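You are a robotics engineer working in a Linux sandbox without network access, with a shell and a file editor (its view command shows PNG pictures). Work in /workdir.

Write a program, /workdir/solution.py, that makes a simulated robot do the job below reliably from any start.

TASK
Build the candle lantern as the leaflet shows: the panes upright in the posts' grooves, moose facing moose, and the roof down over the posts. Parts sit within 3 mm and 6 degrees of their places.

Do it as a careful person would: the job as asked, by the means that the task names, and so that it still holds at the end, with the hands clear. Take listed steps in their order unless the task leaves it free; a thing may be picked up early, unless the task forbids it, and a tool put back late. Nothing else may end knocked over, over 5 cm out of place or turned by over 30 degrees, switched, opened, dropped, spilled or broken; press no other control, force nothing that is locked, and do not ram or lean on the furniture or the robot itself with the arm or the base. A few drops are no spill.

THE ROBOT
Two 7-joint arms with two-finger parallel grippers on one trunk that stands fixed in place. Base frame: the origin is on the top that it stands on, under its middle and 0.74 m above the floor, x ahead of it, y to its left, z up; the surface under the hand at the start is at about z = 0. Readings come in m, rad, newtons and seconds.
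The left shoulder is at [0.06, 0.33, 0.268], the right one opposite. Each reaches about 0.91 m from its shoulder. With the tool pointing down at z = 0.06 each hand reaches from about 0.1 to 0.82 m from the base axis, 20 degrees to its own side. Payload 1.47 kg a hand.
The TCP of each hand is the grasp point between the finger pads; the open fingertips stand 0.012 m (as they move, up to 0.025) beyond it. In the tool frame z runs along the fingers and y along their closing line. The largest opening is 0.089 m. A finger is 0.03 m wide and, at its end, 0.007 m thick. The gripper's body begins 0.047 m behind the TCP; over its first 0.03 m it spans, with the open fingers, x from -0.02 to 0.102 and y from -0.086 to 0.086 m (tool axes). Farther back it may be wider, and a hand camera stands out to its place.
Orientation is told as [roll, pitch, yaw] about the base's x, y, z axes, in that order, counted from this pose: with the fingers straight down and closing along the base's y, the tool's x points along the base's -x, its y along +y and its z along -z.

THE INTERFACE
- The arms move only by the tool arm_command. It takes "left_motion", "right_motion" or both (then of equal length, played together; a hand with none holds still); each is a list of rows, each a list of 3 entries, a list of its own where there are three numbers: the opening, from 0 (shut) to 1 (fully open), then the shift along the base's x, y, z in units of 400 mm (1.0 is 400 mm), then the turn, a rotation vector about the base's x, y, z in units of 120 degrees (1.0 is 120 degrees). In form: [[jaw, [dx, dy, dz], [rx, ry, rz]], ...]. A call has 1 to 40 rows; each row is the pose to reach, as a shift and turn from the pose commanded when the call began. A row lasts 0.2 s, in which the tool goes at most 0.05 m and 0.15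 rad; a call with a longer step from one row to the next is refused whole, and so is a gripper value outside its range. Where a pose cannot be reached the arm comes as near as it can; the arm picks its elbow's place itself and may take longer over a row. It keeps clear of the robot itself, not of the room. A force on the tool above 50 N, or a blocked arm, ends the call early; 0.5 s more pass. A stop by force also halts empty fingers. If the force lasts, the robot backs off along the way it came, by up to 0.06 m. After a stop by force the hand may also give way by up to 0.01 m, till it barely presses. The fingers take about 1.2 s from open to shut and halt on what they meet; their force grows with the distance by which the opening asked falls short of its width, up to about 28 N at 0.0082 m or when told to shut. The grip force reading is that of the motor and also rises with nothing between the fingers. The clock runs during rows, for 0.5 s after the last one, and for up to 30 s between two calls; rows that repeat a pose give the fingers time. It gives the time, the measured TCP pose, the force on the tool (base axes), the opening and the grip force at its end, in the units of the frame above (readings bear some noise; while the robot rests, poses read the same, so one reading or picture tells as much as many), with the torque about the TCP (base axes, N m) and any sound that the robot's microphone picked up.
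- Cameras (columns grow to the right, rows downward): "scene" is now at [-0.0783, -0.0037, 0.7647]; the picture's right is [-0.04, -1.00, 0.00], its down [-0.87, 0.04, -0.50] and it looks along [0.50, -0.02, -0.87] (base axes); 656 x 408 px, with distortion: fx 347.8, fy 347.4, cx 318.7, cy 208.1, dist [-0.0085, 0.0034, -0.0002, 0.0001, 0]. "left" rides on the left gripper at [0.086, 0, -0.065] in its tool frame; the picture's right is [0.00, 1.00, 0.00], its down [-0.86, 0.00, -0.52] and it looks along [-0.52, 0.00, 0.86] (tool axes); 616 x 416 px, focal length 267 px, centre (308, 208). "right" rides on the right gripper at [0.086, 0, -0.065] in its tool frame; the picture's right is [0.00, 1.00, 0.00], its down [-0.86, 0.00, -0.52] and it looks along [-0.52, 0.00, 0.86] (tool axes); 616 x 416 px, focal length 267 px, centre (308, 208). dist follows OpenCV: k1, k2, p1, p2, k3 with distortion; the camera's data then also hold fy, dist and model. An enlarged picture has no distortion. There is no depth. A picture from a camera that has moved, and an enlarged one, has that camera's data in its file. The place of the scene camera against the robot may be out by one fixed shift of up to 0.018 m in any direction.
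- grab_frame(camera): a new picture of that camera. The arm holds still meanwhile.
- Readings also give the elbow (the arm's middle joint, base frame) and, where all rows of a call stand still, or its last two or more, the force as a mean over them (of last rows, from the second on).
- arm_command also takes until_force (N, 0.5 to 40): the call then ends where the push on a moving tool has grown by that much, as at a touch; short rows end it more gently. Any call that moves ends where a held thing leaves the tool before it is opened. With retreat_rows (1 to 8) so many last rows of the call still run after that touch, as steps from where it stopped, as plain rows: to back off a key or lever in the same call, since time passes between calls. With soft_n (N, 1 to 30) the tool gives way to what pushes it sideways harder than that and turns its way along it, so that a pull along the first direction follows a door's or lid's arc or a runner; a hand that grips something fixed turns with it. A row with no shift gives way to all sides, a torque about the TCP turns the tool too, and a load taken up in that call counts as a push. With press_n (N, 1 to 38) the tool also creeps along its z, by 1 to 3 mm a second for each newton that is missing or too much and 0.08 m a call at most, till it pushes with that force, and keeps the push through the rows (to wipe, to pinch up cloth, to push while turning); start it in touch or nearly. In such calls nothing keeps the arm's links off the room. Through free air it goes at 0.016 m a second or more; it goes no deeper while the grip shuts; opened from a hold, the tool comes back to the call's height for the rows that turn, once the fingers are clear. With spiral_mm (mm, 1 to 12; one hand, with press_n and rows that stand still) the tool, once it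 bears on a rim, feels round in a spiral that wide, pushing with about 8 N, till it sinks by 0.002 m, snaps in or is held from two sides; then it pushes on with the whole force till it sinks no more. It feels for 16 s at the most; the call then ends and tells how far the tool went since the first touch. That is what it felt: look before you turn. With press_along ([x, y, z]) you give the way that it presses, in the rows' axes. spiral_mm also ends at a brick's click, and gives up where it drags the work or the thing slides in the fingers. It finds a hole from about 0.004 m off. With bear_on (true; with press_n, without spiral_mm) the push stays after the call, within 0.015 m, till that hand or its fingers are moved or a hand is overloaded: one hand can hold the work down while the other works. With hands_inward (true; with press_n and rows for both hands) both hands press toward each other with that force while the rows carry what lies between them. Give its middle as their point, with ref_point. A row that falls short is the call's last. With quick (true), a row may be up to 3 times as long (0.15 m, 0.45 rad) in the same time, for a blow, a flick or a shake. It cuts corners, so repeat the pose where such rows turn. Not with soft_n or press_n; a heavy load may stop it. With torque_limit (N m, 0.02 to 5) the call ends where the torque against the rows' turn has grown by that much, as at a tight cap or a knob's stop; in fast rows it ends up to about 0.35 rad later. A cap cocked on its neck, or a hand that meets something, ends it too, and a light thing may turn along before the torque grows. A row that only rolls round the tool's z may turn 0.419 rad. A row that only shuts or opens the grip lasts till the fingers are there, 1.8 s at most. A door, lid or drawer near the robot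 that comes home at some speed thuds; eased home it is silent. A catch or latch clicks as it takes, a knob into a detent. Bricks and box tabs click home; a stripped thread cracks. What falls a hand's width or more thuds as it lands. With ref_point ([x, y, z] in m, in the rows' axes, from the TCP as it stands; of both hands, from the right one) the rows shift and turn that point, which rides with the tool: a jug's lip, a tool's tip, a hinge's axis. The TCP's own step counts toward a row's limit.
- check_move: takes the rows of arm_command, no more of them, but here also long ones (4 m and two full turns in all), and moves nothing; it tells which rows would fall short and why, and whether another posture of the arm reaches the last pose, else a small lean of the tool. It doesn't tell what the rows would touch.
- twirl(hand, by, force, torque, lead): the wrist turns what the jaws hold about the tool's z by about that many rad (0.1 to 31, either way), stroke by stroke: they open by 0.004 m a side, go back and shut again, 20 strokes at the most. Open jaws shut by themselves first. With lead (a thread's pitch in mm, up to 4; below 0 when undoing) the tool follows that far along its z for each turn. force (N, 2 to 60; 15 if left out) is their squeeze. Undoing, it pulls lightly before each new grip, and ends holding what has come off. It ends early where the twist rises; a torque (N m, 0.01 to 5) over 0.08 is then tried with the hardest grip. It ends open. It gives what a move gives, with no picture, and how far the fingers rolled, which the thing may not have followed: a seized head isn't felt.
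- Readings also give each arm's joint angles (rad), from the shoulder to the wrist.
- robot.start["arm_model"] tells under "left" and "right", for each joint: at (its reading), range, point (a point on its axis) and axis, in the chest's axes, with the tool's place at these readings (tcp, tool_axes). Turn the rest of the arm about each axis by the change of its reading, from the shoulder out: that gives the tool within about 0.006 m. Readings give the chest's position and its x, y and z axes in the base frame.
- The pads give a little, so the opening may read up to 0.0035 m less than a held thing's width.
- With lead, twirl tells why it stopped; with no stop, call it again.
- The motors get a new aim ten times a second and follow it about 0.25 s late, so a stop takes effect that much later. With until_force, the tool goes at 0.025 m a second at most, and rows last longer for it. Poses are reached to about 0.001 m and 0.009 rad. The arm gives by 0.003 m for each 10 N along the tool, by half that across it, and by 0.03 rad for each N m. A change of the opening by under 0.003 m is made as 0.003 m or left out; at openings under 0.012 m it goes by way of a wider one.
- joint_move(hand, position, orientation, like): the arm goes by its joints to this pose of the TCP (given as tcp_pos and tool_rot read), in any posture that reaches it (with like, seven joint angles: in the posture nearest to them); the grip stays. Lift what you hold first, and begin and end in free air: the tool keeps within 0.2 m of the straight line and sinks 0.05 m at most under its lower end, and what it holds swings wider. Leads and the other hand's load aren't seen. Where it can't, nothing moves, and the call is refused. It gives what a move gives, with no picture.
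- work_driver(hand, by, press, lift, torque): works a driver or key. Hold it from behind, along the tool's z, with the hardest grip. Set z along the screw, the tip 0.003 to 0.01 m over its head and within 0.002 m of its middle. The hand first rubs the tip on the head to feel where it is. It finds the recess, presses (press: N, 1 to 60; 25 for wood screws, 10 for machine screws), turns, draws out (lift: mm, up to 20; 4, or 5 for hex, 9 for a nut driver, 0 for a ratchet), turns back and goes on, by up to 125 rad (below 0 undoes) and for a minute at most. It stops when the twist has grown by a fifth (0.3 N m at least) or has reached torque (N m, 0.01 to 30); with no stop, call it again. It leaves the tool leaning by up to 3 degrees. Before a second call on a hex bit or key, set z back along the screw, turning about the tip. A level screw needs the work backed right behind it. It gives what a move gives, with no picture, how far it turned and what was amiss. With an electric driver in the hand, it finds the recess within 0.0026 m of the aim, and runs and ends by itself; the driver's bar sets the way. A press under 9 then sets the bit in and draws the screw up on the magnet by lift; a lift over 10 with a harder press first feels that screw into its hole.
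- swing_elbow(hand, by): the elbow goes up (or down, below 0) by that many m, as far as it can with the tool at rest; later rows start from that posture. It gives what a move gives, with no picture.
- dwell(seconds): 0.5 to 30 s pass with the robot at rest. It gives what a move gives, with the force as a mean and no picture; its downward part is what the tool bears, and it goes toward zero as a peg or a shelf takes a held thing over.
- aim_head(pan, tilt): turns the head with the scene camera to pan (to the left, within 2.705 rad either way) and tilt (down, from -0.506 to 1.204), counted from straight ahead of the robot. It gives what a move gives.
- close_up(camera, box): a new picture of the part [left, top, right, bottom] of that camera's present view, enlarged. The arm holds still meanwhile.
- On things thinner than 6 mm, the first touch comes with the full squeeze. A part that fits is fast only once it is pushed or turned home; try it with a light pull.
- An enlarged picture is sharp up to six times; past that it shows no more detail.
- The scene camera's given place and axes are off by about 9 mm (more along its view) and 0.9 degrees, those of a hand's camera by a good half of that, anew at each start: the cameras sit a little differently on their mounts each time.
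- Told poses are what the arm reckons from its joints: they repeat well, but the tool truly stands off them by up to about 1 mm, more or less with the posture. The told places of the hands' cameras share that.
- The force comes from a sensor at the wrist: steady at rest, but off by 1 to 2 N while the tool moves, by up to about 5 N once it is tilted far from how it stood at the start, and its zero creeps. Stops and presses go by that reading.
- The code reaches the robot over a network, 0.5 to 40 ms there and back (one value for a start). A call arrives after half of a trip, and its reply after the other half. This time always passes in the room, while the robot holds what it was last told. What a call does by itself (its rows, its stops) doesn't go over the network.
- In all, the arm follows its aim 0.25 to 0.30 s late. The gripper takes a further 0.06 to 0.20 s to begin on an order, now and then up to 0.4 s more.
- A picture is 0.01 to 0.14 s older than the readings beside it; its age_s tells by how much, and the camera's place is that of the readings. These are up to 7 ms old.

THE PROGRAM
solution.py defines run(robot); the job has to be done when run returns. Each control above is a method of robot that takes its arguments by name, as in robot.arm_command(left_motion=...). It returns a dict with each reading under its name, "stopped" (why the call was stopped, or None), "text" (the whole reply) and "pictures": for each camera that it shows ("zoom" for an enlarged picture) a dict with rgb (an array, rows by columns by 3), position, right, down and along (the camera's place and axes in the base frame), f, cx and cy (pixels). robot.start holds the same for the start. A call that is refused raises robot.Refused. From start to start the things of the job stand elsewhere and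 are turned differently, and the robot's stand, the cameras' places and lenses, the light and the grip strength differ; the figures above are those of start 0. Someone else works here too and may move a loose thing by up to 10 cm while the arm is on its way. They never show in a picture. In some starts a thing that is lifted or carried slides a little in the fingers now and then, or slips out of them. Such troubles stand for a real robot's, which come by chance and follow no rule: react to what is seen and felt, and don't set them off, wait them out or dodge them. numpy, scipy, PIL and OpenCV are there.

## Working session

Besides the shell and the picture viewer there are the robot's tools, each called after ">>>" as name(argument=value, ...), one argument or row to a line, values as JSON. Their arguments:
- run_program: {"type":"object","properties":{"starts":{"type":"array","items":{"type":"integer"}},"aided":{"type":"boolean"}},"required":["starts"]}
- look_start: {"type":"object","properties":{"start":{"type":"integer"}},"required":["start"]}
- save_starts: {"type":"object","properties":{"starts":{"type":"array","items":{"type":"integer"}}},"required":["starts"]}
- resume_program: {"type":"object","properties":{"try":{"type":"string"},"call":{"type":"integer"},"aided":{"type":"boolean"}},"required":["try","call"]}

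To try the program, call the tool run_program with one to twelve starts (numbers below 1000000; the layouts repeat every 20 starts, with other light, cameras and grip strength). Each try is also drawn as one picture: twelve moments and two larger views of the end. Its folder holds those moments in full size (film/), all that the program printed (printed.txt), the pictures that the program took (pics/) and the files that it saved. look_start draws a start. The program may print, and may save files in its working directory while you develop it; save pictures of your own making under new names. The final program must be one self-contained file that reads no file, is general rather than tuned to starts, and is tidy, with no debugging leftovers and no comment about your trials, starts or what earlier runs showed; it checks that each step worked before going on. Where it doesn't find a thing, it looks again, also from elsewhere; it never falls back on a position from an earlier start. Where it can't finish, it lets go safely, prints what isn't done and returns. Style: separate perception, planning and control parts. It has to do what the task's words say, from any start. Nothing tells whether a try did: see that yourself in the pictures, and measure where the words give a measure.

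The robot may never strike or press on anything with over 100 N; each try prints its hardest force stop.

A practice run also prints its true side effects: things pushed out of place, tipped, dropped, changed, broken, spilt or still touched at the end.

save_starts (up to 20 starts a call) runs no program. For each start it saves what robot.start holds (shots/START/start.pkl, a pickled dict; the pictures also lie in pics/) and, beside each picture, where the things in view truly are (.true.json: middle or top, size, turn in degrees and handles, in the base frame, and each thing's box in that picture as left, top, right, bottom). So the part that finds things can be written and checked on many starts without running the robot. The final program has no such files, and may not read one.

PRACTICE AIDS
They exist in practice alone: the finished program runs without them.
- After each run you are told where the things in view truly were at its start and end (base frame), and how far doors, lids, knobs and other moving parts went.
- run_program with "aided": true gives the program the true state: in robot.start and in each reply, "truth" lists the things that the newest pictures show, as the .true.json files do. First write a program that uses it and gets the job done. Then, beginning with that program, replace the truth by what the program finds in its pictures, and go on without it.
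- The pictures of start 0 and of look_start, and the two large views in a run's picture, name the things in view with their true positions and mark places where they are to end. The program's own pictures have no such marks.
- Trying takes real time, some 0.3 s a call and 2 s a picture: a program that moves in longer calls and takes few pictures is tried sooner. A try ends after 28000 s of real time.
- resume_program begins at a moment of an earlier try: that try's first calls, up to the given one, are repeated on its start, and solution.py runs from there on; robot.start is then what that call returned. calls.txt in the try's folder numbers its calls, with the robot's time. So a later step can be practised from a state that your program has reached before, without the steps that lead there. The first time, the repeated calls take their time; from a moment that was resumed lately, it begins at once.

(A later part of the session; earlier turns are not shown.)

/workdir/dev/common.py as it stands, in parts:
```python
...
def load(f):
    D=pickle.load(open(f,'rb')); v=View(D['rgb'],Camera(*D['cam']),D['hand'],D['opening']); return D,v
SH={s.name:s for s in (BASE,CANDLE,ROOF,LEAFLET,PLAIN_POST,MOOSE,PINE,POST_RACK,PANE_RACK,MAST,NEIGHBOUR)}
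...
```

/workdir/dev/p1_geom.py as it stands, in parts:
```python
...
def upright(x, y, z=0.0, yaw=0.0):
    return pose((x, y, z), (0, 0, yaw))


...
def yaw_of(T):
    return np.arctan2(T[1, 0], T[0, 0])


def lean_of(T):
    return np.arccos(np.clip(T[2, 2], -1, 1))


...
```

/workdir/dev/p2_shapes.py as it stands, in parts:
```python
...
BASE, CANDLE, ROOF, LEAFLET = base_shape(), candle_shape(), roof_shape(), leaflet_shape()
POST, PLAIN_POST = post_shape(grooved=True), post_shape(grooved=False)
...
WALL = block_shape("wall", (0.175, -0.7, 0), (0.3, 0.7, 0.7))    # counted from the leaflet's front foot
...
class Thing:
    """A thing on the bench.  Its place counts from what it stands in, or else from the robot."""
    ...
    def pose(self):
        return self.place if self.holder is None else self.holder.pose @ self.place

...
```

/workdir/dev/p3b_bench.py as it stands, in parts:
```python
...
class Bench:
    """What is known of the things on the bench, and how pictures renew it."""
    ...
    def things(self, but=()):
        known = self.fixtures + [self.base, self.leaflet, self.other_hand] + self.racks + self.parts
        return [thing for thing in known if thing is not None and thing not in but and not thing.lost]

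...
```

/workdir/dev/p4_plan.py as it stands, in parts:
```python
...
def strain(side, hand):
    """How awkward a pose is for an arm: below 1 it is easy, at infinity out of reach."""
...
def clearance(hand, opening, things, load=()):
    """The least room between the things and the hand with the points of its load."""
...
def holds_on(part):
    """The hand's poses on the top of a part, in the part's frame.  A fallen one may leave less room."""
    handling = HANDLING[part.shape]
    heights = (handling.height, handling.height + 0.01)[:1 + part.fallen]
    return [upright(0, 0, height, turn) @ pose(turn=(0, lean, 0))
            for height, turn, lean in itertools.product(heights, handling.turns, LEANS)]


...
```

```bash
cd /workdir; ./ctx 034_start4 'SETBACK the right arm falls short' 5 6 | cut -c1-230; echo; ./ctx 034_start7 'SETBACK no way to reach the roof' 22 1 | cut -c1-200; echo; ./ctx 034_start13 'SETBACK no way to reach the roof' 28 1 | cut -c1-200
```

```text
c342 r 5 [143.7 20.1 139. ] [-0.003, 1.548, -1.506] F [1.5, -1.3, 1.2] w 0.0603 e0.53 SHORT
c342 TEXT right hand out of reach, approached as far as the arm can: row 1 (row 1: the arm would meet the robot's body; short by 0.008 m and 0.0 rad)
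c342 TAKE_STOCK
c343 r 7 [143.6 20.1 139.1] [-0.009, 1.55, -1.513] F [1.6, -1.5, 1.1] w 0.0603 e0.53 SHORT
c343 TEXT right hand out of reach, approached as far as the arm can: row 1 (row 1: the arm would meet the robot's body; short by 0.03 m and 0.0 rad)
c343 SETBACK the right arm falls short
c343 TAKE_STOCK
c344 r 7 [143.7 20.2 139.1] [0.0, 1.55, -1.503] F [1.6, -1.4, 1.0] w 0.0603 e0.53 SHORT
c344 TEXT right hand out of reach, approached as far as the arm can: row 1 (row 1: the arm would meet the robot's body; short by 0.03 m and 0.0 rad)
c344 SETBACK the right arm falls short
c344 TAKE_STOCK
c345 r 7 [143.7 20.1 139.1] [0.002, 1.55, -1.503] F [1.7, -1.3, 1.1] w 0.0603 e0.53 SHORT

c425 r 6 [384.3 -123.4 131.8] [0.21, -0.007, 2.079] F [0.0, 0.3, 0.0] w 0.0599 e0.56 
c425 PICK_BY_TOP right 
c426 r 12 g6 [374.4 -129.5 77.6] [0.208, -0.009, 2.079] F [0.4, -0.1, 0.3] w 0.0599 e0.56 
c427 fit v84 roof s0.73 n321 [362.3 -135.1 13. ] y29.0 r[-94. 181.] d [0.3 0.2 -0. ] [0. 0. -3.]
c428 r 2 [374.4 -129.6 77.7] [0.206, -0.008, 2.078] F [0.3, 0.0, 0.7] w 0.0375 e0.56 
c429 r 5 [373.8 -129.5 102.4] [0.206, -0.008, 2.078] F [0.2, 0.1, -1.8] w 0.0375 e0.56 
c431 r 40 [197.1 94.3 254.5] [0.031, -0.006, -0.059] F [0.8, 0.4, -1.8] w 0.0375 e0.56 
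c432 r 8 [164. 134.5 244.3] [0.002, -0.002, 0.674] F [0.2, 0.0, -1.8] w 0.0375 e0.56 
c433 r 2 [163.9 134.5 244.2] [0.002, -0.002, 0.674] F [0.0, 0.1, 0.2] w 0.0605 e0.56 
c433 TAKE_STOCK
c435 r 27 [239.6 -540.8 400.3] [-0.003, 0.007, -2.203] F [-0.2, 0.1, 0.1] w 0.0605 e0.42 
c436 fit v85 base s0.81 n334 [179.2 82.3 0. ] y40.2  d [5.5 -4.3 0. ] [0. 0. -10.]
c436 FETCH 
c436 SEARCH roof
c437 hunt 1 s1.06 [121.17 220.96 37.09] lean 131
c437 INSPECT left patch of the bench 
c439 l 17 [159.1 152.7 194.4] [0.005, 0.0, 2.08] F [-0.6, -0.3, 0.3] w 0.0888 e0.40 
c442 l 9 [201.4 219.4 195.4] [0.0, 0.002, 3.135] F [-0.9, -0.2, 0.5] w 0.0888 e0.36 
c443 hunt 3 s0.91 [131.58 185.04 67.79] lean 49
c443 searched False True [131.58 185.04 67.79] lean 49
c445 l 14 [240.4 540.2 399.6] [0.002, 0.0, 2.203] F [0.0, 0.0, 0.3] w 0.0888 e0.53 
c446 TAKE 
c446 SETBACK no way to reach the roof
c446 TAKE_STOCK

c916 r 19 [500. -300.3 269.4] [0.001, 0.004, 2.609] F [0.5, 0.1, -3.4] w 0.0376 e0.56 
c918 r 13 [500.4 -299.5 269.8] [0.099, 1.55, 2.704] F [0.5, 0.4, -3.4] w 0.0376 e0.56 
c919 r 8 [500. -299.6 115. ] [0.059, 1.548, 2.663] F [0.4, 0.6, -3.2] w 0.0376 e0.52 
c920 r 2 [500. -299.7 115. ] [0.065, 1.548, 2.67] F [0.4, 0.5, -1.5] w 0.0605 e0.52 
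c921 r 3 [448.1 -269.3 116.1] [0.075, 1.548, 2.683] F [0.4, 0.5, -1.5] w 0.0605 e0.52 
c922 r 5 [448.3 -269.2 270.1] [0.071, 1.55, 2.677] F [0.5, 0.6, -1.4] w 0.0605 e0.54 
c923 r 13 [500.7 -299.9 270.2] [-0.002, 0.002, 2.604] F [0.6, 0.3, -1.0] w 0.0605 e0.57 
c923 TAKE_STOCK
c925 r 13 [239.4 -540.3 399.9] [0.0, 0.002, -2.203] F [0.6, 0.5, -1.4] w 0.0605 e0.47 
c926 fit v140 base s0.84 n299 [288.4 33. 0. ] y80.8  d [1.7 -3.4 0. ] [0. 0. 79.]
c926 FETCH 
c926 SEARCH roof
c927 fit v141 roof s0.86 n76 [572.5 -301.3 0. ] y1.4  d [-1.5 -4.3 0. ] [0. 0. 25.]
c927 fit v141 roof s0.49 n79 [526.3 -300.1 0. ] y87.8  d [-0.2 2.6 0. ] [0. 0. 13.]
c927 INSPECT right roof 
c927 hunt 1 s0.69 [565.01 -297.12 40.18] lean 4
c927 INSPECT right patch of the bench 
c927 hunt 1 s0.69 [565.01 -297.12 40.18] lean 4
c927 searched False True [565.01 -297.12 40.18] lean 4
c928 TAKE 
c929 check left hand would fall short: (row 7: the arm is stretched; short by 0.072 m and 0.087 rad; another posture of the arm reaches the last pose)
c930 check left hand would fall short: (row 7: the arm is stretched; short by 0.072 m and 0.087 rad; no clear posture reaches the last pose from here; it does with the tool tu
c932 check left hand would fall short: (row 7: the arm is stretched; short by 0.072 m and 0.087 rad; another posture of the arm reaches the last pose)
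c933 check left hand would fall short: (row 7: the arm is stretched; short by 0.072 m and 0.087 rad; no clear posture reaches the last pose from here; it does with the tool tu
c935 check left hand would fall short: (row 7: the arm is stretched; short by 0.072 m and 0.087 rad; another posture of the arm reaches the last pose)
c936 check left hand would fall short: (row 7: the arm is stretched; short by 0.072 m and 0.087 rad; no clear posture reaches the last pose from here; it does with the tool tu
c938 check left hand would fall short: (row 7: the arm is stretched; short by 0.072 m and 0.087 rad; another posture of the arm reaches the last pose)
c939 check left hand would fall short: (row 7: the arm is stretched; short by 0.072 m and 0.087 rad; no clear posture reaches the last pose from here; it does with the tool tu
c940 SETBACK no way to reach the roof
c940 TAKE_STOCK
```

```bash
cd /workdir; ./ctx 034_start1 'SET_RIGHT' 12 16 | cut -c1-200; echo;  ./ctx 034_start7 'SETBACK the roof slipped' 6 0 | cut -c1-200;  ./ctx 034_start7 'SETBACK the roof slipped' 6 0 3| cut -c1-200
```

```text
c463 l 15 [197.5 112.4 195. ] [-0.002, 0.0, 2.911] F [0.1, 0.1, -0.4] w 0.0605 e0.51 
c464 fit v76 roof s0.72 n324 [118.8 130.6 55.1] y-105.2 r[730. -197.] d [-0.2 1.1 1.1] [-0. 6. -4.]
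c465 plan 9.79 left SIDE w0.016 [111.7 85.6 100.4] y166.8 r[222. 126.]
c467 l 8 [109. 75.6 154.6] [-0.19, -0.176, 2.911] F [0.7, 0.3, 0.3] w 0.0605 e0.55 
c468 l 10 g4 [111.4 85.3 106.9] [-0.188, -0.176, 2.91] F [0.9, 0.1, -0.3] w 0.0605 e0.55 
c469 l 11 g3 [112.4 86.4 97.3] [-0.188, -0.176, 2.91] F [0.6, 0.5, -0.3] w 0.0605 e0.55 
c470 l 2 [112.4 86.2 97.7] [-0.195, -0.175, 2.913] F [-0.3, 0.0, 2.2] w 0.016 e0.55 
c471 l 5 [112. 86.4 121.4] [-0.187, -0.176, 2.909] F [0.3, 0.5, -1.6] w 0.0157 e0.55 
c472 l 7 [111.4 85.6 224.2] [-0.188, -0.176, 2.909] F [0.4, 0.8, -1.9] w 0.0157 e0.53 
c473 TRUE in hand copper roof [-7.54 -2.5 -66.52] tilt 127 yaw -93
c473 fit v77 roof s0.77 n255 [118.2 128.6 179.5] y-105.8 r[771. -216.] d [1.2 -0.6 1.8] [-4. 62. 6.]
c473 LAY_DOWN left 
c473 SET_RIGHT left
c473 TOUCH_DOWN left 
c474 plan 5.25 left PUSH/LAY [220.4 195.7 122.6] y144.1 r[-412. 448.] [264.2 271.6 71. ] y144.1 r[-412. 448.]
c476 l 17 [220.6 195.5 167.3] [0.632, -0.154, 2.515] F [0.6, 0.0, -2.2] w 0.0151 e0.53 
c477 l 18 g3 [221.2 195.4 122.3] [0.644, -0.154, 2.512] F [0.0, 0.1, 0.6] w 0.0151 e0.54 TOUCH row 17
c478 l 2 [219.9 195.3 122.4] [0.644, -0.152, 2.512] F [0.5, -0.2, -0.4] w 0.0599 e0.54 
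c479 l 17 g8 [263.5 271.9 70.5] [0.634, -0.149, 2.515] F [0.9, -0.2, -0.8] w 0.0599 e0.56 
c480 l 8 [283.2 290.3 107. ] [0.635, -0.148, 2.515] F [0.6, -0.4, -0.5] w 0.0599 e0.56 
c480 TAKE_STOCK
c482 l 15 [238.8 540.4 400.5] [-0.004, 0.007, 2.201] F [0.2, 0.0, 0.2] w 0.0599 e0.47 
c483 fit v78 base s0.87 n284 [360.7 35.8 0. ] y0.4  d [5.1 3.4 0. ] [0. 0. 68.]
c483 FETCH 
c483 SEARCH roof
c484 fit v79 roof s0.77 n114 [234.9 224.6 0. ] y65.3  d [-3. 5.3 0. ] [0. 0. 20.]
c484 fit v79 roof s0.43 n114 [227. 227.4 0. ] y70.8  d [8. -11.5 0. ] [0. 0. -123.]
c484 INSPECT left roof 
c486 l 12 [260.5 208.7 196. ] [0.002, -0.002, 2.602] F [0.2, -0.1, -0.4] w 0.0887 e0.50 

c378 r 9 [143.2 -153.4 120.7] [0.003, -0.005, 2.843] F [0.1, -0.1, 0.0] w 0.0605 e0.34 
c378 PICK_BY_TOP right 
c379 r 11 g6 [143.4 -153.3 66.3] [0.002, -0.003, 2.843] F [0.4, 0.1, 0.0] w 0.0605 e0.35 
c380 fit v74 roof s0.80 n326 [142.8 -153.1 0. ] y72.9  d [-0. 0.3 0. ] [0. 0. 1.]
c381 r 2 [143.3 -153.3 66.5] [-0.002, 0.003, 2.843] F [0.3, -0.9, 0.6] w 0.0375 e0.36 
c382 r 5 [143.3 -152.5 91.9] [-0.004, 0.002, 2.841] F [0.4, 0.2, -0.1] w 0.0244 e0.34 STOP stopped in row 5 (right hand): the held thing left the tool; the commanded pose is n
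c382 SETBACK the roof slipped out of the fingerssed: invalid option -- '6'
Usage: sed [OPTION]... {script-only-if-no-other-script} [input-file]...

  -n, --quiet, --silent
                 suppress automatic printing of pattern space
      --debug
                 annotate program execution
  -e script, --expression=script
                 add the script to the commands to be executed
  -f script-file, --file=script-file
                 add the contents of script-file to the commands to be executed
  --follow-symlinks
                 follow symlinks when processing in place
  -i[SUFFIX], --in-place[=SUFFIX]
                 edit files in place (makes backup if SUFFIX supplied)
  -l N, --line-length=N
                 specify the desired line-wrap length for the 'l' command
  --posix
                 disable all GNU extensions.
  -E, -r, --regexp-extended
                 use extended regular expressions in the script
                 (for portability use POSIX -E).
  -s, --separate
                 consider files as separate rather than as a single,
                 continuous long stream.
      --sandbox
                 operate in sandbox mode (disable e/r/w commands).
  -u, --unbuffered
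                 load minimal amounts of data from the input files and flush
                 the output buffers more often
  -z, --null-data
                 separate lines by NUL characters
      --help     display this help and exit
      --version  output version information and exit

If no -e, --expression, -f, or --file option is given, then the first
non-option argument is taken as the sed script to interpret.  All
remaining arguments are names of input files; if no input files are
specified, then the standard input is read.

GNU sed home page: <https://www.gnu.org/software/sed/>.
General help using GNU software: <https://www.gnu.org/gethelp/>.
```

```bash
cd /workdir; cat > dev/t29.py <<'E'
exec(open('dev/common.py').read())
SH.update({'wall':WALL}); SH['post']=POST
E=pickle.load(open(f'runs/034_start13/end.pkl','rb')); things=[Thing(SH[n],T) for n,T in E['things'] if n not in('roof',)]
for t in things: print(t.shape.name,t.pose[:3,3],end='; ')
b=Bench(); b.fixtures=[t for t in things if t.shape is not BASE]; b.base=[t for t in things if t.shape is BASE][0]
roof=Thing(ROOF,upright(.573,-.301,0,0.03)); b.parts=[roof]
for h in holds_on(roof):
    H=roof.pose@h; print(round(np.degrees(yaw_of(H))),round(lean_of(H),2),strain('right',H),[(t.shape.name,round(clearance(H,.06,[t]),3)) for t in b.things(but=[roof]) if clearance(H,.06,[t])<.03])
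E
python3 dev/t29.py; grep -h "^.*fit v[0-9]* leaflet" runs/034_start13/log.txt | cut -c1-120; python3 - <<'E'
import json
for s in range(20):
    T=json.load(open(f'/workdir/shots/{s}/pics/000_scene.true.json'))['things']
    print(s,[(t['centre'][0],t['yaw']) for t in T if 'leaflet' in t['name']], [t['centre'][0] for t in T if 'end plate' in t['name']],end=' | ')
E
```

```text
mast [0. 0. 0.]; wall [0.467 0.    0.   ]; next bench place [0. 0. 0.]; base [0.289 0.033 0.   ]; leaflet [0.467 0.01  0.   ]; post block [0.311 0.315 0.   ]; pane block [ 0.349 -0.216  0.   ]; candle [0.289 0.033 0.022]; post [ 0.327 -0.02   0.008]; post [ 0.236 -0.005  0.008]; post [0.251 0.086 0.008]; post [0.341 0.071 0.008]; moose pane [0.334 0.026 0.022]; pine pane [ 0.281 -0.012  0.022]; moose pane [0.243 0.04  0.022]; pine pane [0.296 0.079 0.022]; 2 0.0 inf [('wall', np.float64(0.018))]
2 0.35 inf [('wall', np.float64(-0.061))]
2 0.35 inf []
92 0.0 0.17857070975496547 [('wall', np.float64(-0.009))]
92 0.35 1.6239456662009957 [('wall', np.float64(-0.009)), ('leaflet', np.float64(-0.002))]
92 0.35 1.5982434796409366 [('wall', np.float64(-0.01))]
-178 0.0 0.10003089341522063 [('wall', np.float64(-0.04))]
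-178 0.35 1.4013235056205284 [('wall', np.float64(-0.017))]
-178 0.35 1.92860232198665 [('wall', np.float64(-0.061))]
-88 0.0 0.1759236985139095 [('wall', np.float64(-0.009)), ('leaflet', np.float64(0.004))]
-88 0.35 1.5955964683998807 [('wall', np.float64(-0.01)), ('leaflet', np.float64(0.023))]
-88 0.35 1.6212986549599397 [('wall', np.float64(-0.009)), ('leaflet', np.float64(-0.029))]
  13 c7    fit v0 leaflet s0.87 n66 [477.4  30.5   0. ] y7.1 r[-0.  0.] d [7.8 2.4 0. ] [  0.   0. -26.]
  13 c7    fit v0 leaflet s0.69 n68 [473.8 -59.2   0. ] y3.7 r[-0.  0.] d [-8.4 -0.7  0. ] [   0.    0. -111.]
  13 c7    fit v0 leaflet s0.56 n48 [610.8   6.8   0. ] y13.0 r[-0.  0.] d [1.5 6.6 0. ] [  0.   0. -22.]
  13 c7    fit v0 leaflet s0.68 n71 [456.5 131.5   0. ] y9.0 r[-0.  0.] d [-1.3  2.6  0. ] [ 0.  0. 57.]
  41 c23    fit v7 leaflet s1.00 n67 [467.4  10.1   0. ] y8.6 r[-0.  0.] d [4.  3.5 0. ] [ 0.  0. -0.]
  41 c23    fit v7 leaflet s0.70 n65 [480.7 -78.3   0. ] y8.5 r[-0.  0.] d [ 4.1 -4.1  0. ] [  0.   0. -26.]
  41 c23    fit v7 leaflet s0.48 n49 [604.3 -16.4   0. ] y13.9 r[-0.  0.] d [1.4 7.5 0. ] [  0.   0. -32.]
  42 c23    fit v7 leaflet s0.65 n67 [465.8 -44.    0. ] y3.3 r[-0.  0.] d [-8.  -3.6  0. ] [   0.    0. -117.]
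0 [(0.641, -89.0)] [] | 1 [(0.641, -95.0)] [0.451] | 2 [(0.609, -89.0)] [0.451] | 3 [(0.55, -90.0)] [0.351] | 4 [(0.561, -91.0)] [] | 5 [(0.595, -89.0)] [0.401] | 6 [(0.591, -92.0)] [] | 7 [(0.549, -88.0)] [0.351] | 8 [(0.563, -93.0)] [0.401] | 9 [(0.65, -90.0)] [0.451] | Traceback (most recent call last):
  File "<stdin>", line 3, in <module>
FileNotFoundError: [Errno 2] No such file or directory: '/workdir/shots/10/pics/000_scene.true.json'
```

```bash
cd /workdir; ls; cat build.sh; wc -l dev/p*.py; ls runs | tail -20
```

```text
build.sh
ctx
dev
dev_bak_021
dev_bak_023
dev_bak_025
dev_bak_026
dev_bak_029
ed.py
inj.sh
lastlook.py
lg
m1.png
m2.png
m3.png
m4.png
m5.png
measure.py
mont.py
pics
runs
shots
solution.py
start0
#!/bin/bash
cd /workdir/dev
cat p1_geom.py p2_shapes.py p3_percept.py p3a_hunt.py p3b_bench.py p4_plan.py p5_control.py p6_job.py > ../solution.py
[ "$1" = final ] || cat p9_debug.py >> ../solution.py
python3 -c "import ast;ast.parse(open('/workdir/solution.py').read())"
   136 dev/p1_geom.py
   346 dev/p2_shapes.py
   455 dev/p3_percept.py
   111 dev/p3a_hunt.py
   177 dev/p3b_bench.py
   401 dev/p4_plan.py
   229 dev/p5_control.py
   508 dev/p6_job.py
    83 dev/p9_debug.py
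  2446 total
031_start7
032_start17
032_start2
032_start333303
032_start7
033_start0
033_start1
033_start11
033_start13
033_start16
033_start2
033_start4
033_start5
033_start7
033_start9
034_start1
034_start13
034_start4
034_start6
034_start7
```

```bash
cd /workdir; cat dev/p5_control.py
```

```text
# ======================================================================================
# Control: the arms and the cameras
# ======================================================================================

SHIFT_UNIT, TURN_UNIT, MOST_ROWS = 0.4, np.radians(120), 40


class Setback(Exception):
    """A step did not work; the job takes stock and tries again."""


class FallsShort(Setback):
    """An arm did not get as far as it was told."""


class Arm:
    """One arm with its gripper and its camera."""

    def __init__(self, robot, side, bench):
        self.robot, self.side, self.bench = robot, side, bench
        self.hand = Thing(HAND, np.eye(4))
        self.load = self.grip = None
        self.rest = None    # the joint angles when parked
        self.note(robot.start)
        self.aim, self.opening = self.hand.pose, min(self.width, FULL_OPENING)
        self.lens = Camera.of_picture(robot.start["pictures"][side])
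        self.mount = CAMERA_MOUNT

    def note(self, reply):
        turn = Rotation.from_euler("xyz", reply[f"{self.side}_tool_rot"]).as_rotvec()
        self.hand.place = pose(reply[f"{self.side}_tcp_pos"], turn)
        self.width = reply[f"{self.side}_grip_width"]
        self.force = reply[f"{self.side}_force"][2]
        self.joints = reply[f"{self.side}_joint angles"]

    @property
    def roll(self):
        """The wrist's angle, which the elbow may carry a little beyond the usual range."""
        by_joint = np.pi + (self.joints[6] if self.side == "left" else -self.joints[6])
        return by_joint + wrap(wrist_angle(self.side, self.aim) - by_joint)

    def rows(self, poses):
        rows, last = [], np.zeros(3)
        for T in poses:
            turn = turn_between(self.aim, T)
            turn = min((turn + k * 2 * np.pi * unit(turn) for k in (-1, 0, 1)),
                       key=lambda other: np.linalg.norm(other - last))
            shift = T[:3, 3] - self.aim[:3, 3]
            rows.append([self.opening / FULL_OPENING, (shift / SHIFT_UNIT).tolist(), (turn / TURN_UNIT).tolist()])
            last = turn
        return rows

    def can_follow(self, poses):
        try:
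            return "fall short" not in self.robot.check_move(**{f"{self.side}_motion": self.rows(poses)})["text"]
        except self.robot.Refused:
            return False

    def follow(self, poses, guard=None):
        """Goes through the poses.  Returns False if a touch of `guard` newtons ended that early."""
        options = {"until_force": guard} if guard else {}
        for first in range(0, len(poses), MOST_ROWS):
            piece = poses[first:first + MOST_ROWS]
            reply = self.robot.arm_command(**{f"{self.side}_motion": self.rows(piece)}, **options)
            self.note(reply)
            astray = (reply["stopped"] or distance(piece[-1], self.hand.pose) > 2 * MM
                      or np.linalg.norm(turn_between(piece[-1], self.hand.pose)) > 0.012)
            self.aim = blend(piece[-1], self.hand.pose, 1.0 if astray else 0.2)
            self.check_load()
            if reply["stopped"]:
                if guard:
                    return False
                raise Setback(f"the {self.side} arm was stopped: {reply['stopped']}")
            if astray and "out of reach" in reply["text"]:
                raise FallsShort(f"the {self.side} arm falls short")
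        return True

    def free_elbow(self):
        """Backs off and swings the elbow over the top, which takes a folded arm away from the trunk."""
        self.go(shifted(self.aim, (0, 0, 0.04)), step=0.008)
        for by in (0.2, -0.14):
            self.note(self.robot.swing_elbow(hand=self.side, by=by))

    def check_load(self):
        if self.load and self.width < self.grip.width - min(0.008, self.grip.width / 2):
            lost, self.load = self.load, None
            self.bench.lose(lost)
            raise Setback(f"the {lost.shape.name} slipped out of the fingers")

    def go(self, goal, step=0.035, turn_step=0.12, guard=None):
        return self.follow(straight(self.aim, goal, step, turn_step), guard)

    def settle(self, goal, within=0.7 * MM):
        """Goes to the goal and takes out what the arm's friction leaves of the way.  Returns False
        if it touched something."""
        if not self.go(goal, step=0.005, guard=4):
            return False
        for _ in range(2):
            miss = (goal - self.hand.pose)[:3, 3] * (1, 1, 0)
            if np.linalg.norm(miss) > within:
                self.follow([shifted(self.aim, miss)] * 2)
        return True

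    def can_work_at(self, hands, margin):
        """Whether the arm gets to these poses, one after the other, with this much to spare."""
        way, roll = [self.aim], self.roll
        for hand in hands:
            above = at_height(hand, max(0.28, hand[2, 3] + 0.06))
            way += crossing(self.side, way[-1], roll, above, 0.15, 0.7)
            way += [shifted(hand, shift) for shift in square(margin, 0)] + [above]
            roll = wrist_angle(self.side, above)
        return self.can_follow(way[1:])

    def way_to(self, goal):
        """A way up, across above everything and down to the goal; None if the arm has none."""
        load = [apply(self.load.place, self.load.shape.skeleton[::3])] if self.load else []
        things = self.bench.things(but=[self.load, self.bench.mast, self.bench.wall])
        across, opening = crossing(self.side, self.aim, self.roll, goal), round(self.width, 3)
        if (clearance(goal, opening if self.load else self.opening, things) < 0
                or any(clearance(hand, opening, [self.bench.wall], load) < 0 for hand in across)):
            return None
        hangs = max((self.aim[2, 3] - apply(self.aim, points)[:, 2].min() for points in load), default=0)
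        least = safe_height(across, max(HOVER, POST_TOP + SLIDE_ROOM + hangs), opening, things, load)
        for height in (least, least + 0.08):
            way = [self.aim]
            if self.aim[2, 3] < height - 2 * MM:
                way += straight(self.aim, at_height(self.aim, height), 0.035)
                way += way[-1:]
            way += crossing(self.side, way[-1], self.roll, at_height(goal, max(height, goal[2, 3])))
            if distance(way[-1], goal) > 0.1 * MM:
                way += way[-1:] + straight(way[-1], goal, 0.025)
            if self.can_follow(way[:0:-(len(way) // MOST_ROWS + 1)][::-1]):
                return way[1:]
        return None

    def visit(self, choices):
        """Goes to the first of these poses that the arm can reach.  Returns whether there was one."""
        for goal in choices[:12]:
            way = self.way_to(goal)
            if way:
                return self.follow(way)
        return False

    def travel(self, goal):
        if not self.visit([goal]):
            raise Setback(f"the {self.side} arm finds no way")

    def swing_to(self, goal, **posture):
        """Goes by the joints, through free air.  Returns whether the arm has such a pose."""
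        angles = Rotation.from_matrix(goal[:3, :3]).as_euler("xyz")
        try:
            self.note(self.robot.joint_move(hand=self.side, position=goal[:3, 3].tolist(),
                                            orientation=angles.tolist(), **posture))
        except self.robot.Refused:
            return False
        self.aim = self.hand.pose
        self.check_load()
        return distance(self.aim, goal) < 0.01

    def park(self):
        """Gets out of the way; with a load, it stays over the bench."""
        goal = (WAITING if self.load else PARKED)[self.side]
        if lean_of(self.aim) > 1.0:
            self.go(at_height(self.aim, OFFER_HEIGHT + 0.06))
            if not self.swing_to(goal, like=self.rest):
                raise Setback(f"the {self.side} arm finds no way back")
        elif distance(self.aim, goal) > 0.02:
            self.travel(goal)
        self.rest = self.rest or self.joints

    def offer(self, choices):
        """Holds the load up in the first of these poses that the arm has."""
        self.park()
        for goal in choices[:20]:
            if self.swing_to(shifted(goal, 0.06 * UP)):
                return self.go(goal, step=0.015)
        raise Setback(f"the {self.side} arm cannot hold the {self.load.shape.name} up")

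    def set_opening(self, opening):
        self.opening = opening
        self.follow([self.aim] * 2)

    def grasp(self, part, grip):
        """Shuts the fingers on a part, which must prove as wide as this way of gripping it says.  Round
        a wide one they close only as far as full force needs, lest they miss it and grow into the bench."""
        self.set_opening(grip.width - 0.012 if grip.width > 0.05 else 0.0)
        if not -min(0.004, grip.width / 2) < self.width - grip.width < 0.004 + grip.width / 20:
            self.set_opening(grip.opening)
            raise Setback(f"the fingers missed the {part.shape.name}")
        self.load, self.grip = part, grip
        part.place, part.holder = in_fingers(part.shape, inverse(self.hand.pose) @ part.pose), self.hand

    def look(self, points):
        """An enlarged picture of these points."""
        box = self.lens.at(self.hand.pose @ self.mount).box_round(points)
        picture = self.robot.close_up(camera=self.side, box=box)["pictures"]["zoom"]
        camera = Camera.of_picture(picture)
        hand = camera.pose @ inverse(CAMERA_MOUNT)
        hand[:3, 3] = self.hand.pose[:3, 3]
        self.hand.place = hand
        return View(picture["rgb"], camera.at(hand @ self.mount), hand, round(self.width, 3))

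    def look_at(self, *things, margin=0.012):
        points = np.vstack([thing.points()[::2] for thing in things])
        return self.look(np.vstack([points + shift for shift in square(margin, 0)]))


class Head:
    """The scene camera, which stays aimed at the bench."""

    def __init__(self, robot):
        self.robot = robot
        self.correction = np.eye(4)
        self.lens = None

    def aim(self, pan, tilt):
        self.robot.aim_head(pan=pan, tilt=tilt)
        self.lens = Camera.of_picture(self.robot.grab_frame(camera="scene")["pictures"]["scene"])

    def look(self, points):
        box = self.lens.at(self.lens.pose @ self.correction).box_round(points)
        picture = self.robot.close_up(camera="scene", box=box)["pictures"]["zoom"]
        camera = Camera.of_picture(picture)
        return View(picture["rgb"], camera.at(camera.pose @ self.correction))

    def look_at_bench(self):
        return self.look([(x, y, z) for x, z in ((-0.03, 0), (0.62, 0.14)) for y in (-0.46, 0.46)])
```

```bash
cd /workdir; cat dev/p3a_hunt.py
```

```text
class Hunt:
    """Finds a fallen part in any pose: the pose in which its skin covers most of its tones and its
    sketch lies best on edges, in all the views together.  What known things account for counts
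    neither for nor against a pose."""

    TONES, EDGES, HEIGHT = 0.3, 2.0, 0.7    # the weights in a pose's score

    def __init__(self, views, shape, things):
        self.views, self.shape, self.random = views, shape, np.random.default_rng(0)
        tones, middles, areas = zip(*shape.skin)
        kinds = list(dict.fromkeys(tones))
        self.layers = np.array([kinds.index(kind) for kind in tones])
        self.patches = np.array(middles) - shape.middle
        self.areas = np.array(areas) / (np.linalg.norm(areas, axis=1).sum() / 4)
        lines = [np.linspace(a, b, round(np.linalg.norm(b - a) / 0.014) + 1) for a, b in shape.sketch]
        self.strokes = np.concatenate([path(line) for line in lines]) - shape.middle
        self.length = np.linalg.norm(self.strokes[:, 1] - self.strokes[:, 0], axis=1).sum()
        self.ranges = [view.camera.eye[2] / -view.camera.pose[2, 2] for view in views]
        self.tone_maps, self.unexplained = [], []
        for view, far in zip(views, self.ranges):
            scale = view.camera.f / far
            hidden = view.covered_by([thing for thing in things if thing.shape.middle[2] > RACK_TOP], 0.002 * scale)
            self.tone_maps.append(np.array([self.evidence(view, kind, things, hidden, scale) for kind in kinds]))
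            for thing in things:
                edges = view.camera.pixels(apply(thing.pose, thing.shape.edges)).astype(np.int32)
                cv2.polylines(hidden, edges, False, 1, int(0.003 * scale) + 1)
            self.unexplained.append(1 - hidden)

    @staticmethod
    def evidence(view, tones, things, hidden, scale):
        """From 1 where a pixel shows the first of these tones to -1 where it shows none of them."""
        layers = []
        for tone, most in zip(tones, (1.0, 0.5)):
            alike = [thing for thing in things if thing.shape.middle[2] > RACK_TOP and (
                tone in ("ink", "walnut", "rust") or thing.shape is ROOF or not thing.shape.skin
                or tone in thing.shape.skin[0][0])]
            ceiling = most * (1 - view.covered_by(alike, 0.002 * scale))
            layers.append(np.clip(2 * view.colours[tone] - 1, hidden - 1, ceiling))
        return cv2.GaussianBlur(np.max(layers, axis=0), (0, 0), 0.0025 * scale)

    @lru_cache(maxsize=3)
    def edge_maps(self, reach):
        out = []
        for view, far, unexplained in zip(self.views, self.ranges, self.unexplained):
            pixels = max(1, round(reach * view.camera.f / far))
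            disc = cv2.getStructuringElement(cv2.MORPH_ELLIPSE, (2 * pixels + 1,) * 2)
            spread = [cv2.GaussianBlur(cv2.dilate(edges * unexplained, disc), (0, 0), 0.5 + pixels / 2)
                      for edges in view.edge_maps]
            out.append((np.array(spread) - 0.3) * unexplained)
        return out

    @staticmethod
    def lookup(maps, layers, view, pixels):
        at = np.clip(pixels + 0.5, 0, view.camera.size - 1).astype(int)
        return maps[layers, at[..., 1], at[..., 0]] * view.camera.shows(pixels)

    def scores(self, turns, middles, reach):
        turns = turns.as_matrix().transpose(0, 2, 1)
        patches, areas = self.patches @ turns + middles[:, None], self.areas @ turns
        starts, ends = (self.strokes[:, k] @ turns + middles[:, None] for k in (0, 1))
        total = 0
        for view, far, tones, edges in zip(self.views, self.ranges, self.tone_maps, self.edge_maps(reach)):
            rays = view.camera.eye - patches
            shown = np.maximum((areas * rays).sum(axis=-1), 0) / np.linalg.norm(rays, axis=-1) ** 3 * far ** 2
            agreement = self.lookup(tones, self.layers, view, view.camera.pixels(patches))
            total += self.TONES * (shown * agreement).sum(axis=1)
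            apart = ramp(shown.sum(axis=1, keepdims=True), -0.2, 0.6)    # seen edge-on, the strokes run together
            first, last = view.camera.pixels(starts), view.camera.pixels(ends)
            runs = (last - first) @ (1, 1j)
            facing = np.rint((np.angle(runs) + QUARTER) / np.pi * DIRECTIONS).astype(int) % DIRECTIONS
            shown = apart * np.abs(runs) * far / view.camera.f / self.length
            total += self.EDGES * (shown * self.lookup(edges, facing, view, (first + last) / 2)).sum(axis=1)
        return total / min(len(self.views), 3) - self.HEIGHT * middles[:, 2]

    def grounded(self, turns, middles):
        """The middles, lifted where the part would sink into the bench."""
        depth = -(turns.as_matrix()[:, 2] @ self.strokes[:, 0].T).min(axis=1)
        return np.c_[middles[:, :2], np.maximum(middles[:, 2], depth)]

    def seeds(self, count):
        """Points over the bench that show the part's tone."""
        points = self.random.uniform(np.r_[BENCH_LOW - 0.05, 0], np.r_[BENCH_HIGH + 0.1, 0.07], (300000, 3))
        weights = sum(np.maximum(self.lookup(maps, 0, view, view.camera.pixels(points)), 0)
                      for view, maps in zip(self.views, self.tone_maps)) ** 3 + 1e-9
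        return self.random.choice(points, count, p=weights / weights.sum())

    def best(self, count=20000, climbers=80, tries=24):
        """The score and the pose of the best of many that climb from random poses, most of them lying."""
        yaws, flips = self.random.uniform(0, 2 * np.pi, count), self.random.integers(0, 2, count)
        tilts = self.random.normal(0, 1, (count, 2)) * self.random.choice([0.05, 0.25, 1.0], (count, 1))
        turns = Rotation.from_euler("ZXZ", np.c_[yaws, tilts[:, 0] + QUARTER, tilts[:, 1] + np.pi * flips])
        middles = self.grounded(turns, self.seeds(count) + self.random.normal(0, 0.012, (count, 3)))
        scores = np.concatenate([self.scores(turns[k:k + 2000], middles[k:k + 2000], 0.004)
                                 for k in range(0, count, 2000)])
        for step in np.geomspace(0.012, 0.0005, 36):
            kept = np.argsort(-scores)[:climbers if step > 0.003 else climbers // 4]
            parents = np.repeat(kept, tries)
            changes = self.random.normal(0, step, (len(parents), 6)) * (self.random.random((len(parents), 6)) < 0.5)
            changes[::tries] = 0
            flips = np.zeros((len(parents), 3))
            flips[1::tries, 0], flips[2::tries, 1], flips[3::tries, 1] = np.pi, QUARTER, -QUARTER
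            nudges = changes[:, 3:] / (0.05, 0.05, 0.02)
            turns = turns[parents] * Rotation.from_rotvec(flips) * Rotation.from_rotvec(nudges)
            middles = self.grounded(turns, middles[parents] + turns.apply(changes[:, :3]))
            scores = self.scores(turns, middles, 0.004 if step > 0.005 else 0.002 if step > 0.0015 else 0.001)
            winners = np.arange(len(kept)) * tries + scores.reshape(-1, tries).argmax(axis=1)
            turns, middles, scores = turns[winners], middles[winners], scores[winners]
        k = scores.argmax()
        return float(scores[k]), pose(middles[k], turns[k].as_rotvec()) @ pose(-self.shape.middle)
```

```bash
cd /workdir; sed -n 1,260p dev/p6_job.py
```

```text
# ======================================================================================
# The job
# ======================================================================================

MOST_ATTEMPTS, MOST_SETBACKS_IN_A_ROW = 40, 7


class Job:
    def __init__(self, robot):
        self.robot, self.bench, self.head = robot, Bench(), Head(robot)
        self.arms = {side: Arm(robot, side, self.bench) for side in SHOULDERS}
        self.busy = "left"
        self.giver = None    # the arm that holds a part up for the other one
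        self.failed = []     # (side, hand pose) of picks and puts that did not work

    def use(self, side):
        """The arm of this side, once the other one is out of its way."""
        for other, arm in self.arms.items():
            if other != side and arm is not self.giver:
                arm.park()
        self.busy = side
        return self.arms[side]

    # ---- getting to know the bench ----

    def calibrate(self, arm, slack):
        """Learns where the hand's camera sits from pictures of the base, and measures the base."""
        base, views, sightings = self.bench.base, [], []
        for choices in calibration_poses(arm.side, base.pose):
            if not arm.visit(choices):
                continue
            view = arm.look_at(base, margin=0.02 if sightings else slack + 0.02)
            if not sightings and not self.bench.follow(view, base, slack + 0.015, least=0.3):
                continue
            fit = base_in_camera(view, base.pose, 0.014, 0.014, self.bench.blockers(view, base))
            if fit.support > GOOD_FIT:
                views.append(view)
                sightings.append((view.hand, fit.pose))
                arm.mount, base.place, _ = calibrate_mount(sightings, CAMERA_MOUNT)
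        if len(views) < 3:
            raise Setback("the base is not where it was seen")
        sightings = []
        for view in views:
            view.camera = view.camera.at(view.hand @ arm.mount)
            fit = base_in_camera(view, base.pose, 0.002, 0.003, self.bench.blockers(view, base))
            sightings.append((view.hand, fit.pose))
        arm.mount, base.place, errors = calibrate_mount(sightings, CAMERA_MOUNT)
        if errors.max() > 2 * MM:
            raise Setback("the pictures of the base disagree")

    def prepare(self):
        """Finds all the things, and learns from the base where the three cameras truly sit."""
        bench = self.bench
        self.head.aim(0, 1.1)
        overview = self.overview()
        bench.discover(overview)
        base = bench.base
        if base.lost:
            self.look_around(base)
        close = self.head.look(apply(base.pose, square(BASE_HALF + 0.02, 0.01)))
        seen = base_in_camera(close, base.pose, 0.008, 0.04, bench.blockers(close, base))
        self.calibrate(self.use("right"), 0.04)
        if seen.support > GOOD_FIT:
            camera = base.pose @ inverse(seen.pose)
            self.head.correction = inverse(self.head.lens.pose) @ camera
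            bench.discover(View(overview.rgb, overview.camera.at(camera)))
            bench.base = base
        self.calibrate(self.use("left"), 0.01)
        for thing in bench.racks + bench.parts:
            if thing.lost:
                self.look_around(thing)

    def overview(self):
        for arm in self.arms.values():
            arm.park()
        return self.head.look_at_bench()

    def take_stock(self):
        """Looks the bench over for things that were moved."""
        view, bench = self.overview(), self.bench
        for thing in [bench.base] + [rack for rack in bench.racks if bench.standing_in(rack)] + bench.standing_in(None):
            before = thing.place
            if bench.follow(view, thing) and bench.shift_of(thing, before) < 0.012:
                thing.place = before

    def inspect(self, arm, thing, yaw, measure):
        """Looks at a thing from close by, if need be from a second side, till `measure` accepts the
        picture.  Returns whether it did."""
        choices = vantages(arm.side, thing, yaw)
        subjects = [thing] if thing.fallen or not thing.holder else [thing, thing.holder]
        for _ in range(2):
            if not arm.visit(choices):
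                break
            if measure(arm.look_at(*subjects, margin=0.02)):
                return True
            choices = [hand for hand in choices if abs(wrap(yaw_of(hand) - yaw_of(arm.aim))) > 0.9]
        return False

    def look_over(self, thing, measure):
        """Inspects a thing with the arm that is better placed for it."""
        side = min(SHOULDERS, key=lambda side: abs(np.linalg.norm(thing.pose[:2, 3] - SHOULDERS[side]) - 0.33))
        self.arms[side].opening = FULL_OPENING
        return self.inspect(self.use(side), thing, bearing(side, thing.pose[:3, 3]) + np.pi, measure)

    def look_around(self, thing):
        """Finds an upright thing that is hidden from the head, with the hands' cameras."""
        for place in sorted(LOOKOUTS, key=lambda place: np.linalg.norm(place - thing.pose[:2, 3])):
            if self.look_over(Thing(REGION, upright(*place)), lambda view: self.bench.locate(view, thing)):
                return
        raise Setback(f"the {thing.shape.name} is not to be found")

    def search(self, part):
        """Looks for a lost part: still standing, or else fallen at the likeliest places of the bench."""
        bench, views, last = self.bench, [self.overview()], part.middle
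        part.place, part.holder, part.lost, part.fallen = part.home.place, part.home.holder, False, False
        if part.shape is ROOF:
            sighted = bench.spot_roof(views[0], part)
        else:
            sighted = part.holder or bench.follow(views[0], part, reach=1.0)
        if sighted and self.look_over(part, lambda view: bench.measure_part(view, part)):
            return
        bench.lose(part)
        seen, others = [], [last[:2]] + sorted(SEARCH_PLACES, key=lambda place: np.linalg.norm(place - last[:2]))
        while len(seen) < 8:
            score, T = bench.hunt(views, part)
            places = [apply(T, part.shape.middle)[:2]] + others
            unseen = [place for place in places if all(np.linalg.norm(place - old) > 0.07 for old in seen)]
            if score > GOOD_MATCH / (1 + (part.shape is ROOF)) and unseen[0] is not places[0]:
                part.place, part.lost, part.fallen = T, False, True
                return
            seen.append(unseen[0])
            self.look_over(Thing(PATCH, upright(*unseen[0])), views.append)

    # ---- taking a part ----

    def choose(self, plans):
        """The easiest plan that the robot confirms it can reach, with room to spare if there is one."""
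        plans = [plan for plan in plans if np.isfinite(plan.cost)]
        plans.sort(key=lambda plan: plan.cost + 0.5 * (plan.side != self.busy)
                   + 4 * sum(plan.repeats(*failure) for failure in self.failed))
        for margin in (0.012, 0.003):
            out_of_reach, tried = set(), 0
            for plan in plans:
                hands = plan.hands[:1] if self.giver else plan.hands
                ends = {(plan.side, *hand.round(2).flat): hand for hand in hands}
                if out_of_reach & ends.keys():
                    continue
                arm = self.use(plan.side)
                if arm.can_work_at(hands, margin):
                    return plan
                out_of_reach |= {key for key, hand in ends.items() if not arm.can_work_at([hand], margin)}
                tried += 1
                if tried > 30:
                    break
        return None

    def plan_taking(self, parts):
        """A plan for one of these parts.  Fallen ones come first, as they may lie in the way.  One that
        offers no grip waits for the others and is then pushed into the open; if even that cannot be
        done, what hems it in is built in before its turn."""
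        bench, sides = self.bench, [side for side, arm in self.arms.items() if arm is not self.giver]
        fallen = [part for part in parts if part.fallen]
        lying = [] if self.giver else fallen
        beside = [other for part in lying for other in bench.things() if other in bench.loose_parts()
                  and other.shape is not ROOF and np.linalg.norm((other.middle - part.middle)[:2]) < 0.12]

        def plans(planner, some):
            return [plan for part in some for side in sides for plan in planner(bench, part, side)]

        plan = (self.choose(plans(top_plans, fallen) + plans(side_plans, lying))
                or self.choose(plans(top_plans, [part for part in parts if not part.fallen]))
                or self.choose(plans(pushing_plans, lying)))
        for other in sorted(beside, key=lambda other: np.linalg.norm(other.middle - lying[0].middle)):
            plan = plan or self.choose(plans(top_plans, [other]))
        if not plan:
            for part in lying:
                bench.lose(part)
            raise Setback(f"no way to reach the {parts[0].shape.name}")
        return plan

    def pick_by_top(self, arm, plan):
        part, hand = plan.part, plan.hands[0]
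        arrived = arm.go(hand, step=0.005, guard=6)
        spread = (0, 0.003, 0, 0, 0, 0.03) if part.shape in PANES else on_bench(0.003, 0.03)
        if part.fallen:
            spread = np.maximum(spread, (0.002, 0.003, 0.003, 0.04, 0.04, 0.04))
        elif part.holder or part.pose[2, 3] < MM:
            part.home = Thing(part.shape, part.place, part.holder)
        if not (arrived and self.bench.measure(arm.look_at(part), part, spread, part.pose @ pose(part.shape.middle))):
            raise Setback(f"the {part.shape.name} is not between the fingers")
        arm.grasp(part, plan.grip)
        part.fallen = False

    @staticmethod
    def pick_by_side(arm, plan):
        """The fingertips feel for what the part lies on, and leave room to grow longer as they shut."""
        grip, hand = plan.grip, plan.hands[0]
        growth = finger_reach(grip.width) - finger_reach(grip.opening)
        if not (arm.go(backed_off(hand, 0.006), step=0.005, guard=4)
                and arm.go(backed_off(hand, -growth - 0.004 * (grip.depth > 0)), step=0.001, guard=3)):
            arm.go(backed_off(arm.aim, growth))
        if arm.aim[2, 3] - hand[2, 3] > 0.7 * abs(grip.depth) + 0.005:
            raise Setback(f"the fingers do not get round the {plan.part.shape.name}")
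        arm.grasp(plan.part, grip)

    def push_clear(self, arm, plan):
        start, end = plan.hands
        arm.go(start, step=0.004, guard=3)
        if arm.aim[2, 3] - start[2, 3] > 0.003:
            raise Setback(f"the fingers do not get behind the {plan.part.shape.name}")
        arm.go(at_height(end, arm.aim[2, 3]), step=0.005, guard=4)
        arm.go(shifted(arm.aim, 0.1 * (start - end)[:3, 3] + 0.02 * UP), step=0.01)
        self.bench.lose(plan.part)

    def take(self, parts):
        """Measures one of these parts and takes it, or pushes it clear.  Returns the arm."""
        plan = self.plan_taking(parts)
        arm, part, name = self.use(plan.side), plan.part, plan.part.shape.name
        arm.opening = HANDLING[part.shape].opening
        if not self.inspect(arm, part, yaw_of(plan.hands[0]), lambda view: self.bench.measure_part(view, part)):
            self.bench.lose(part)
            raise Setback(f"the {name} is not where it was seen")
        if part.shape.name != name:
            raise Setback("that pane shows the other picture")
        plan = self.plan_taking([part])
        if plan.part is not part:
            return self.take([plan.part])
        arm = self.use(plan.side)
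        arm.opening = plan.grip.opening if plan.grip else 0.0
        try:
            arm.travel(backed_off(plan.hands[0], 0.055))
            {Handling: self.pick_by_top, SideGrip: self.pick_by_side}.get(type(plan.grip), self.push_clear)(arm, plan)
        except Setback:
            self.failed.append((arm.side, plan.hands[0]))
            self.bench.lose(part)
            raise
        return arm

    @contextmanager
    def serving(self, giver):
        """Makes an arm stand still as a holder and an obstacle, till the other arm has left it."""
        self.giver = giver
        self.bench.other_hand = Thing(hand_shape(giver.grip.width), np.eye(4), giver.hand)
        try:
            yield
        finally:
            try:
                self.use(giver.side)
            finally:
                self.giver = self.bench.other_hand = None

    def hand_over(self, giver):
        """One hand holds a fallen part upright by its side, and the other takes it by its top."""
        part = giver.load
        giver.offer(offers(self.bench, giver.side, inverse(part.place)))
        with self.serving(giver):
            part.holder = self.bench.other_hand
            try:
```

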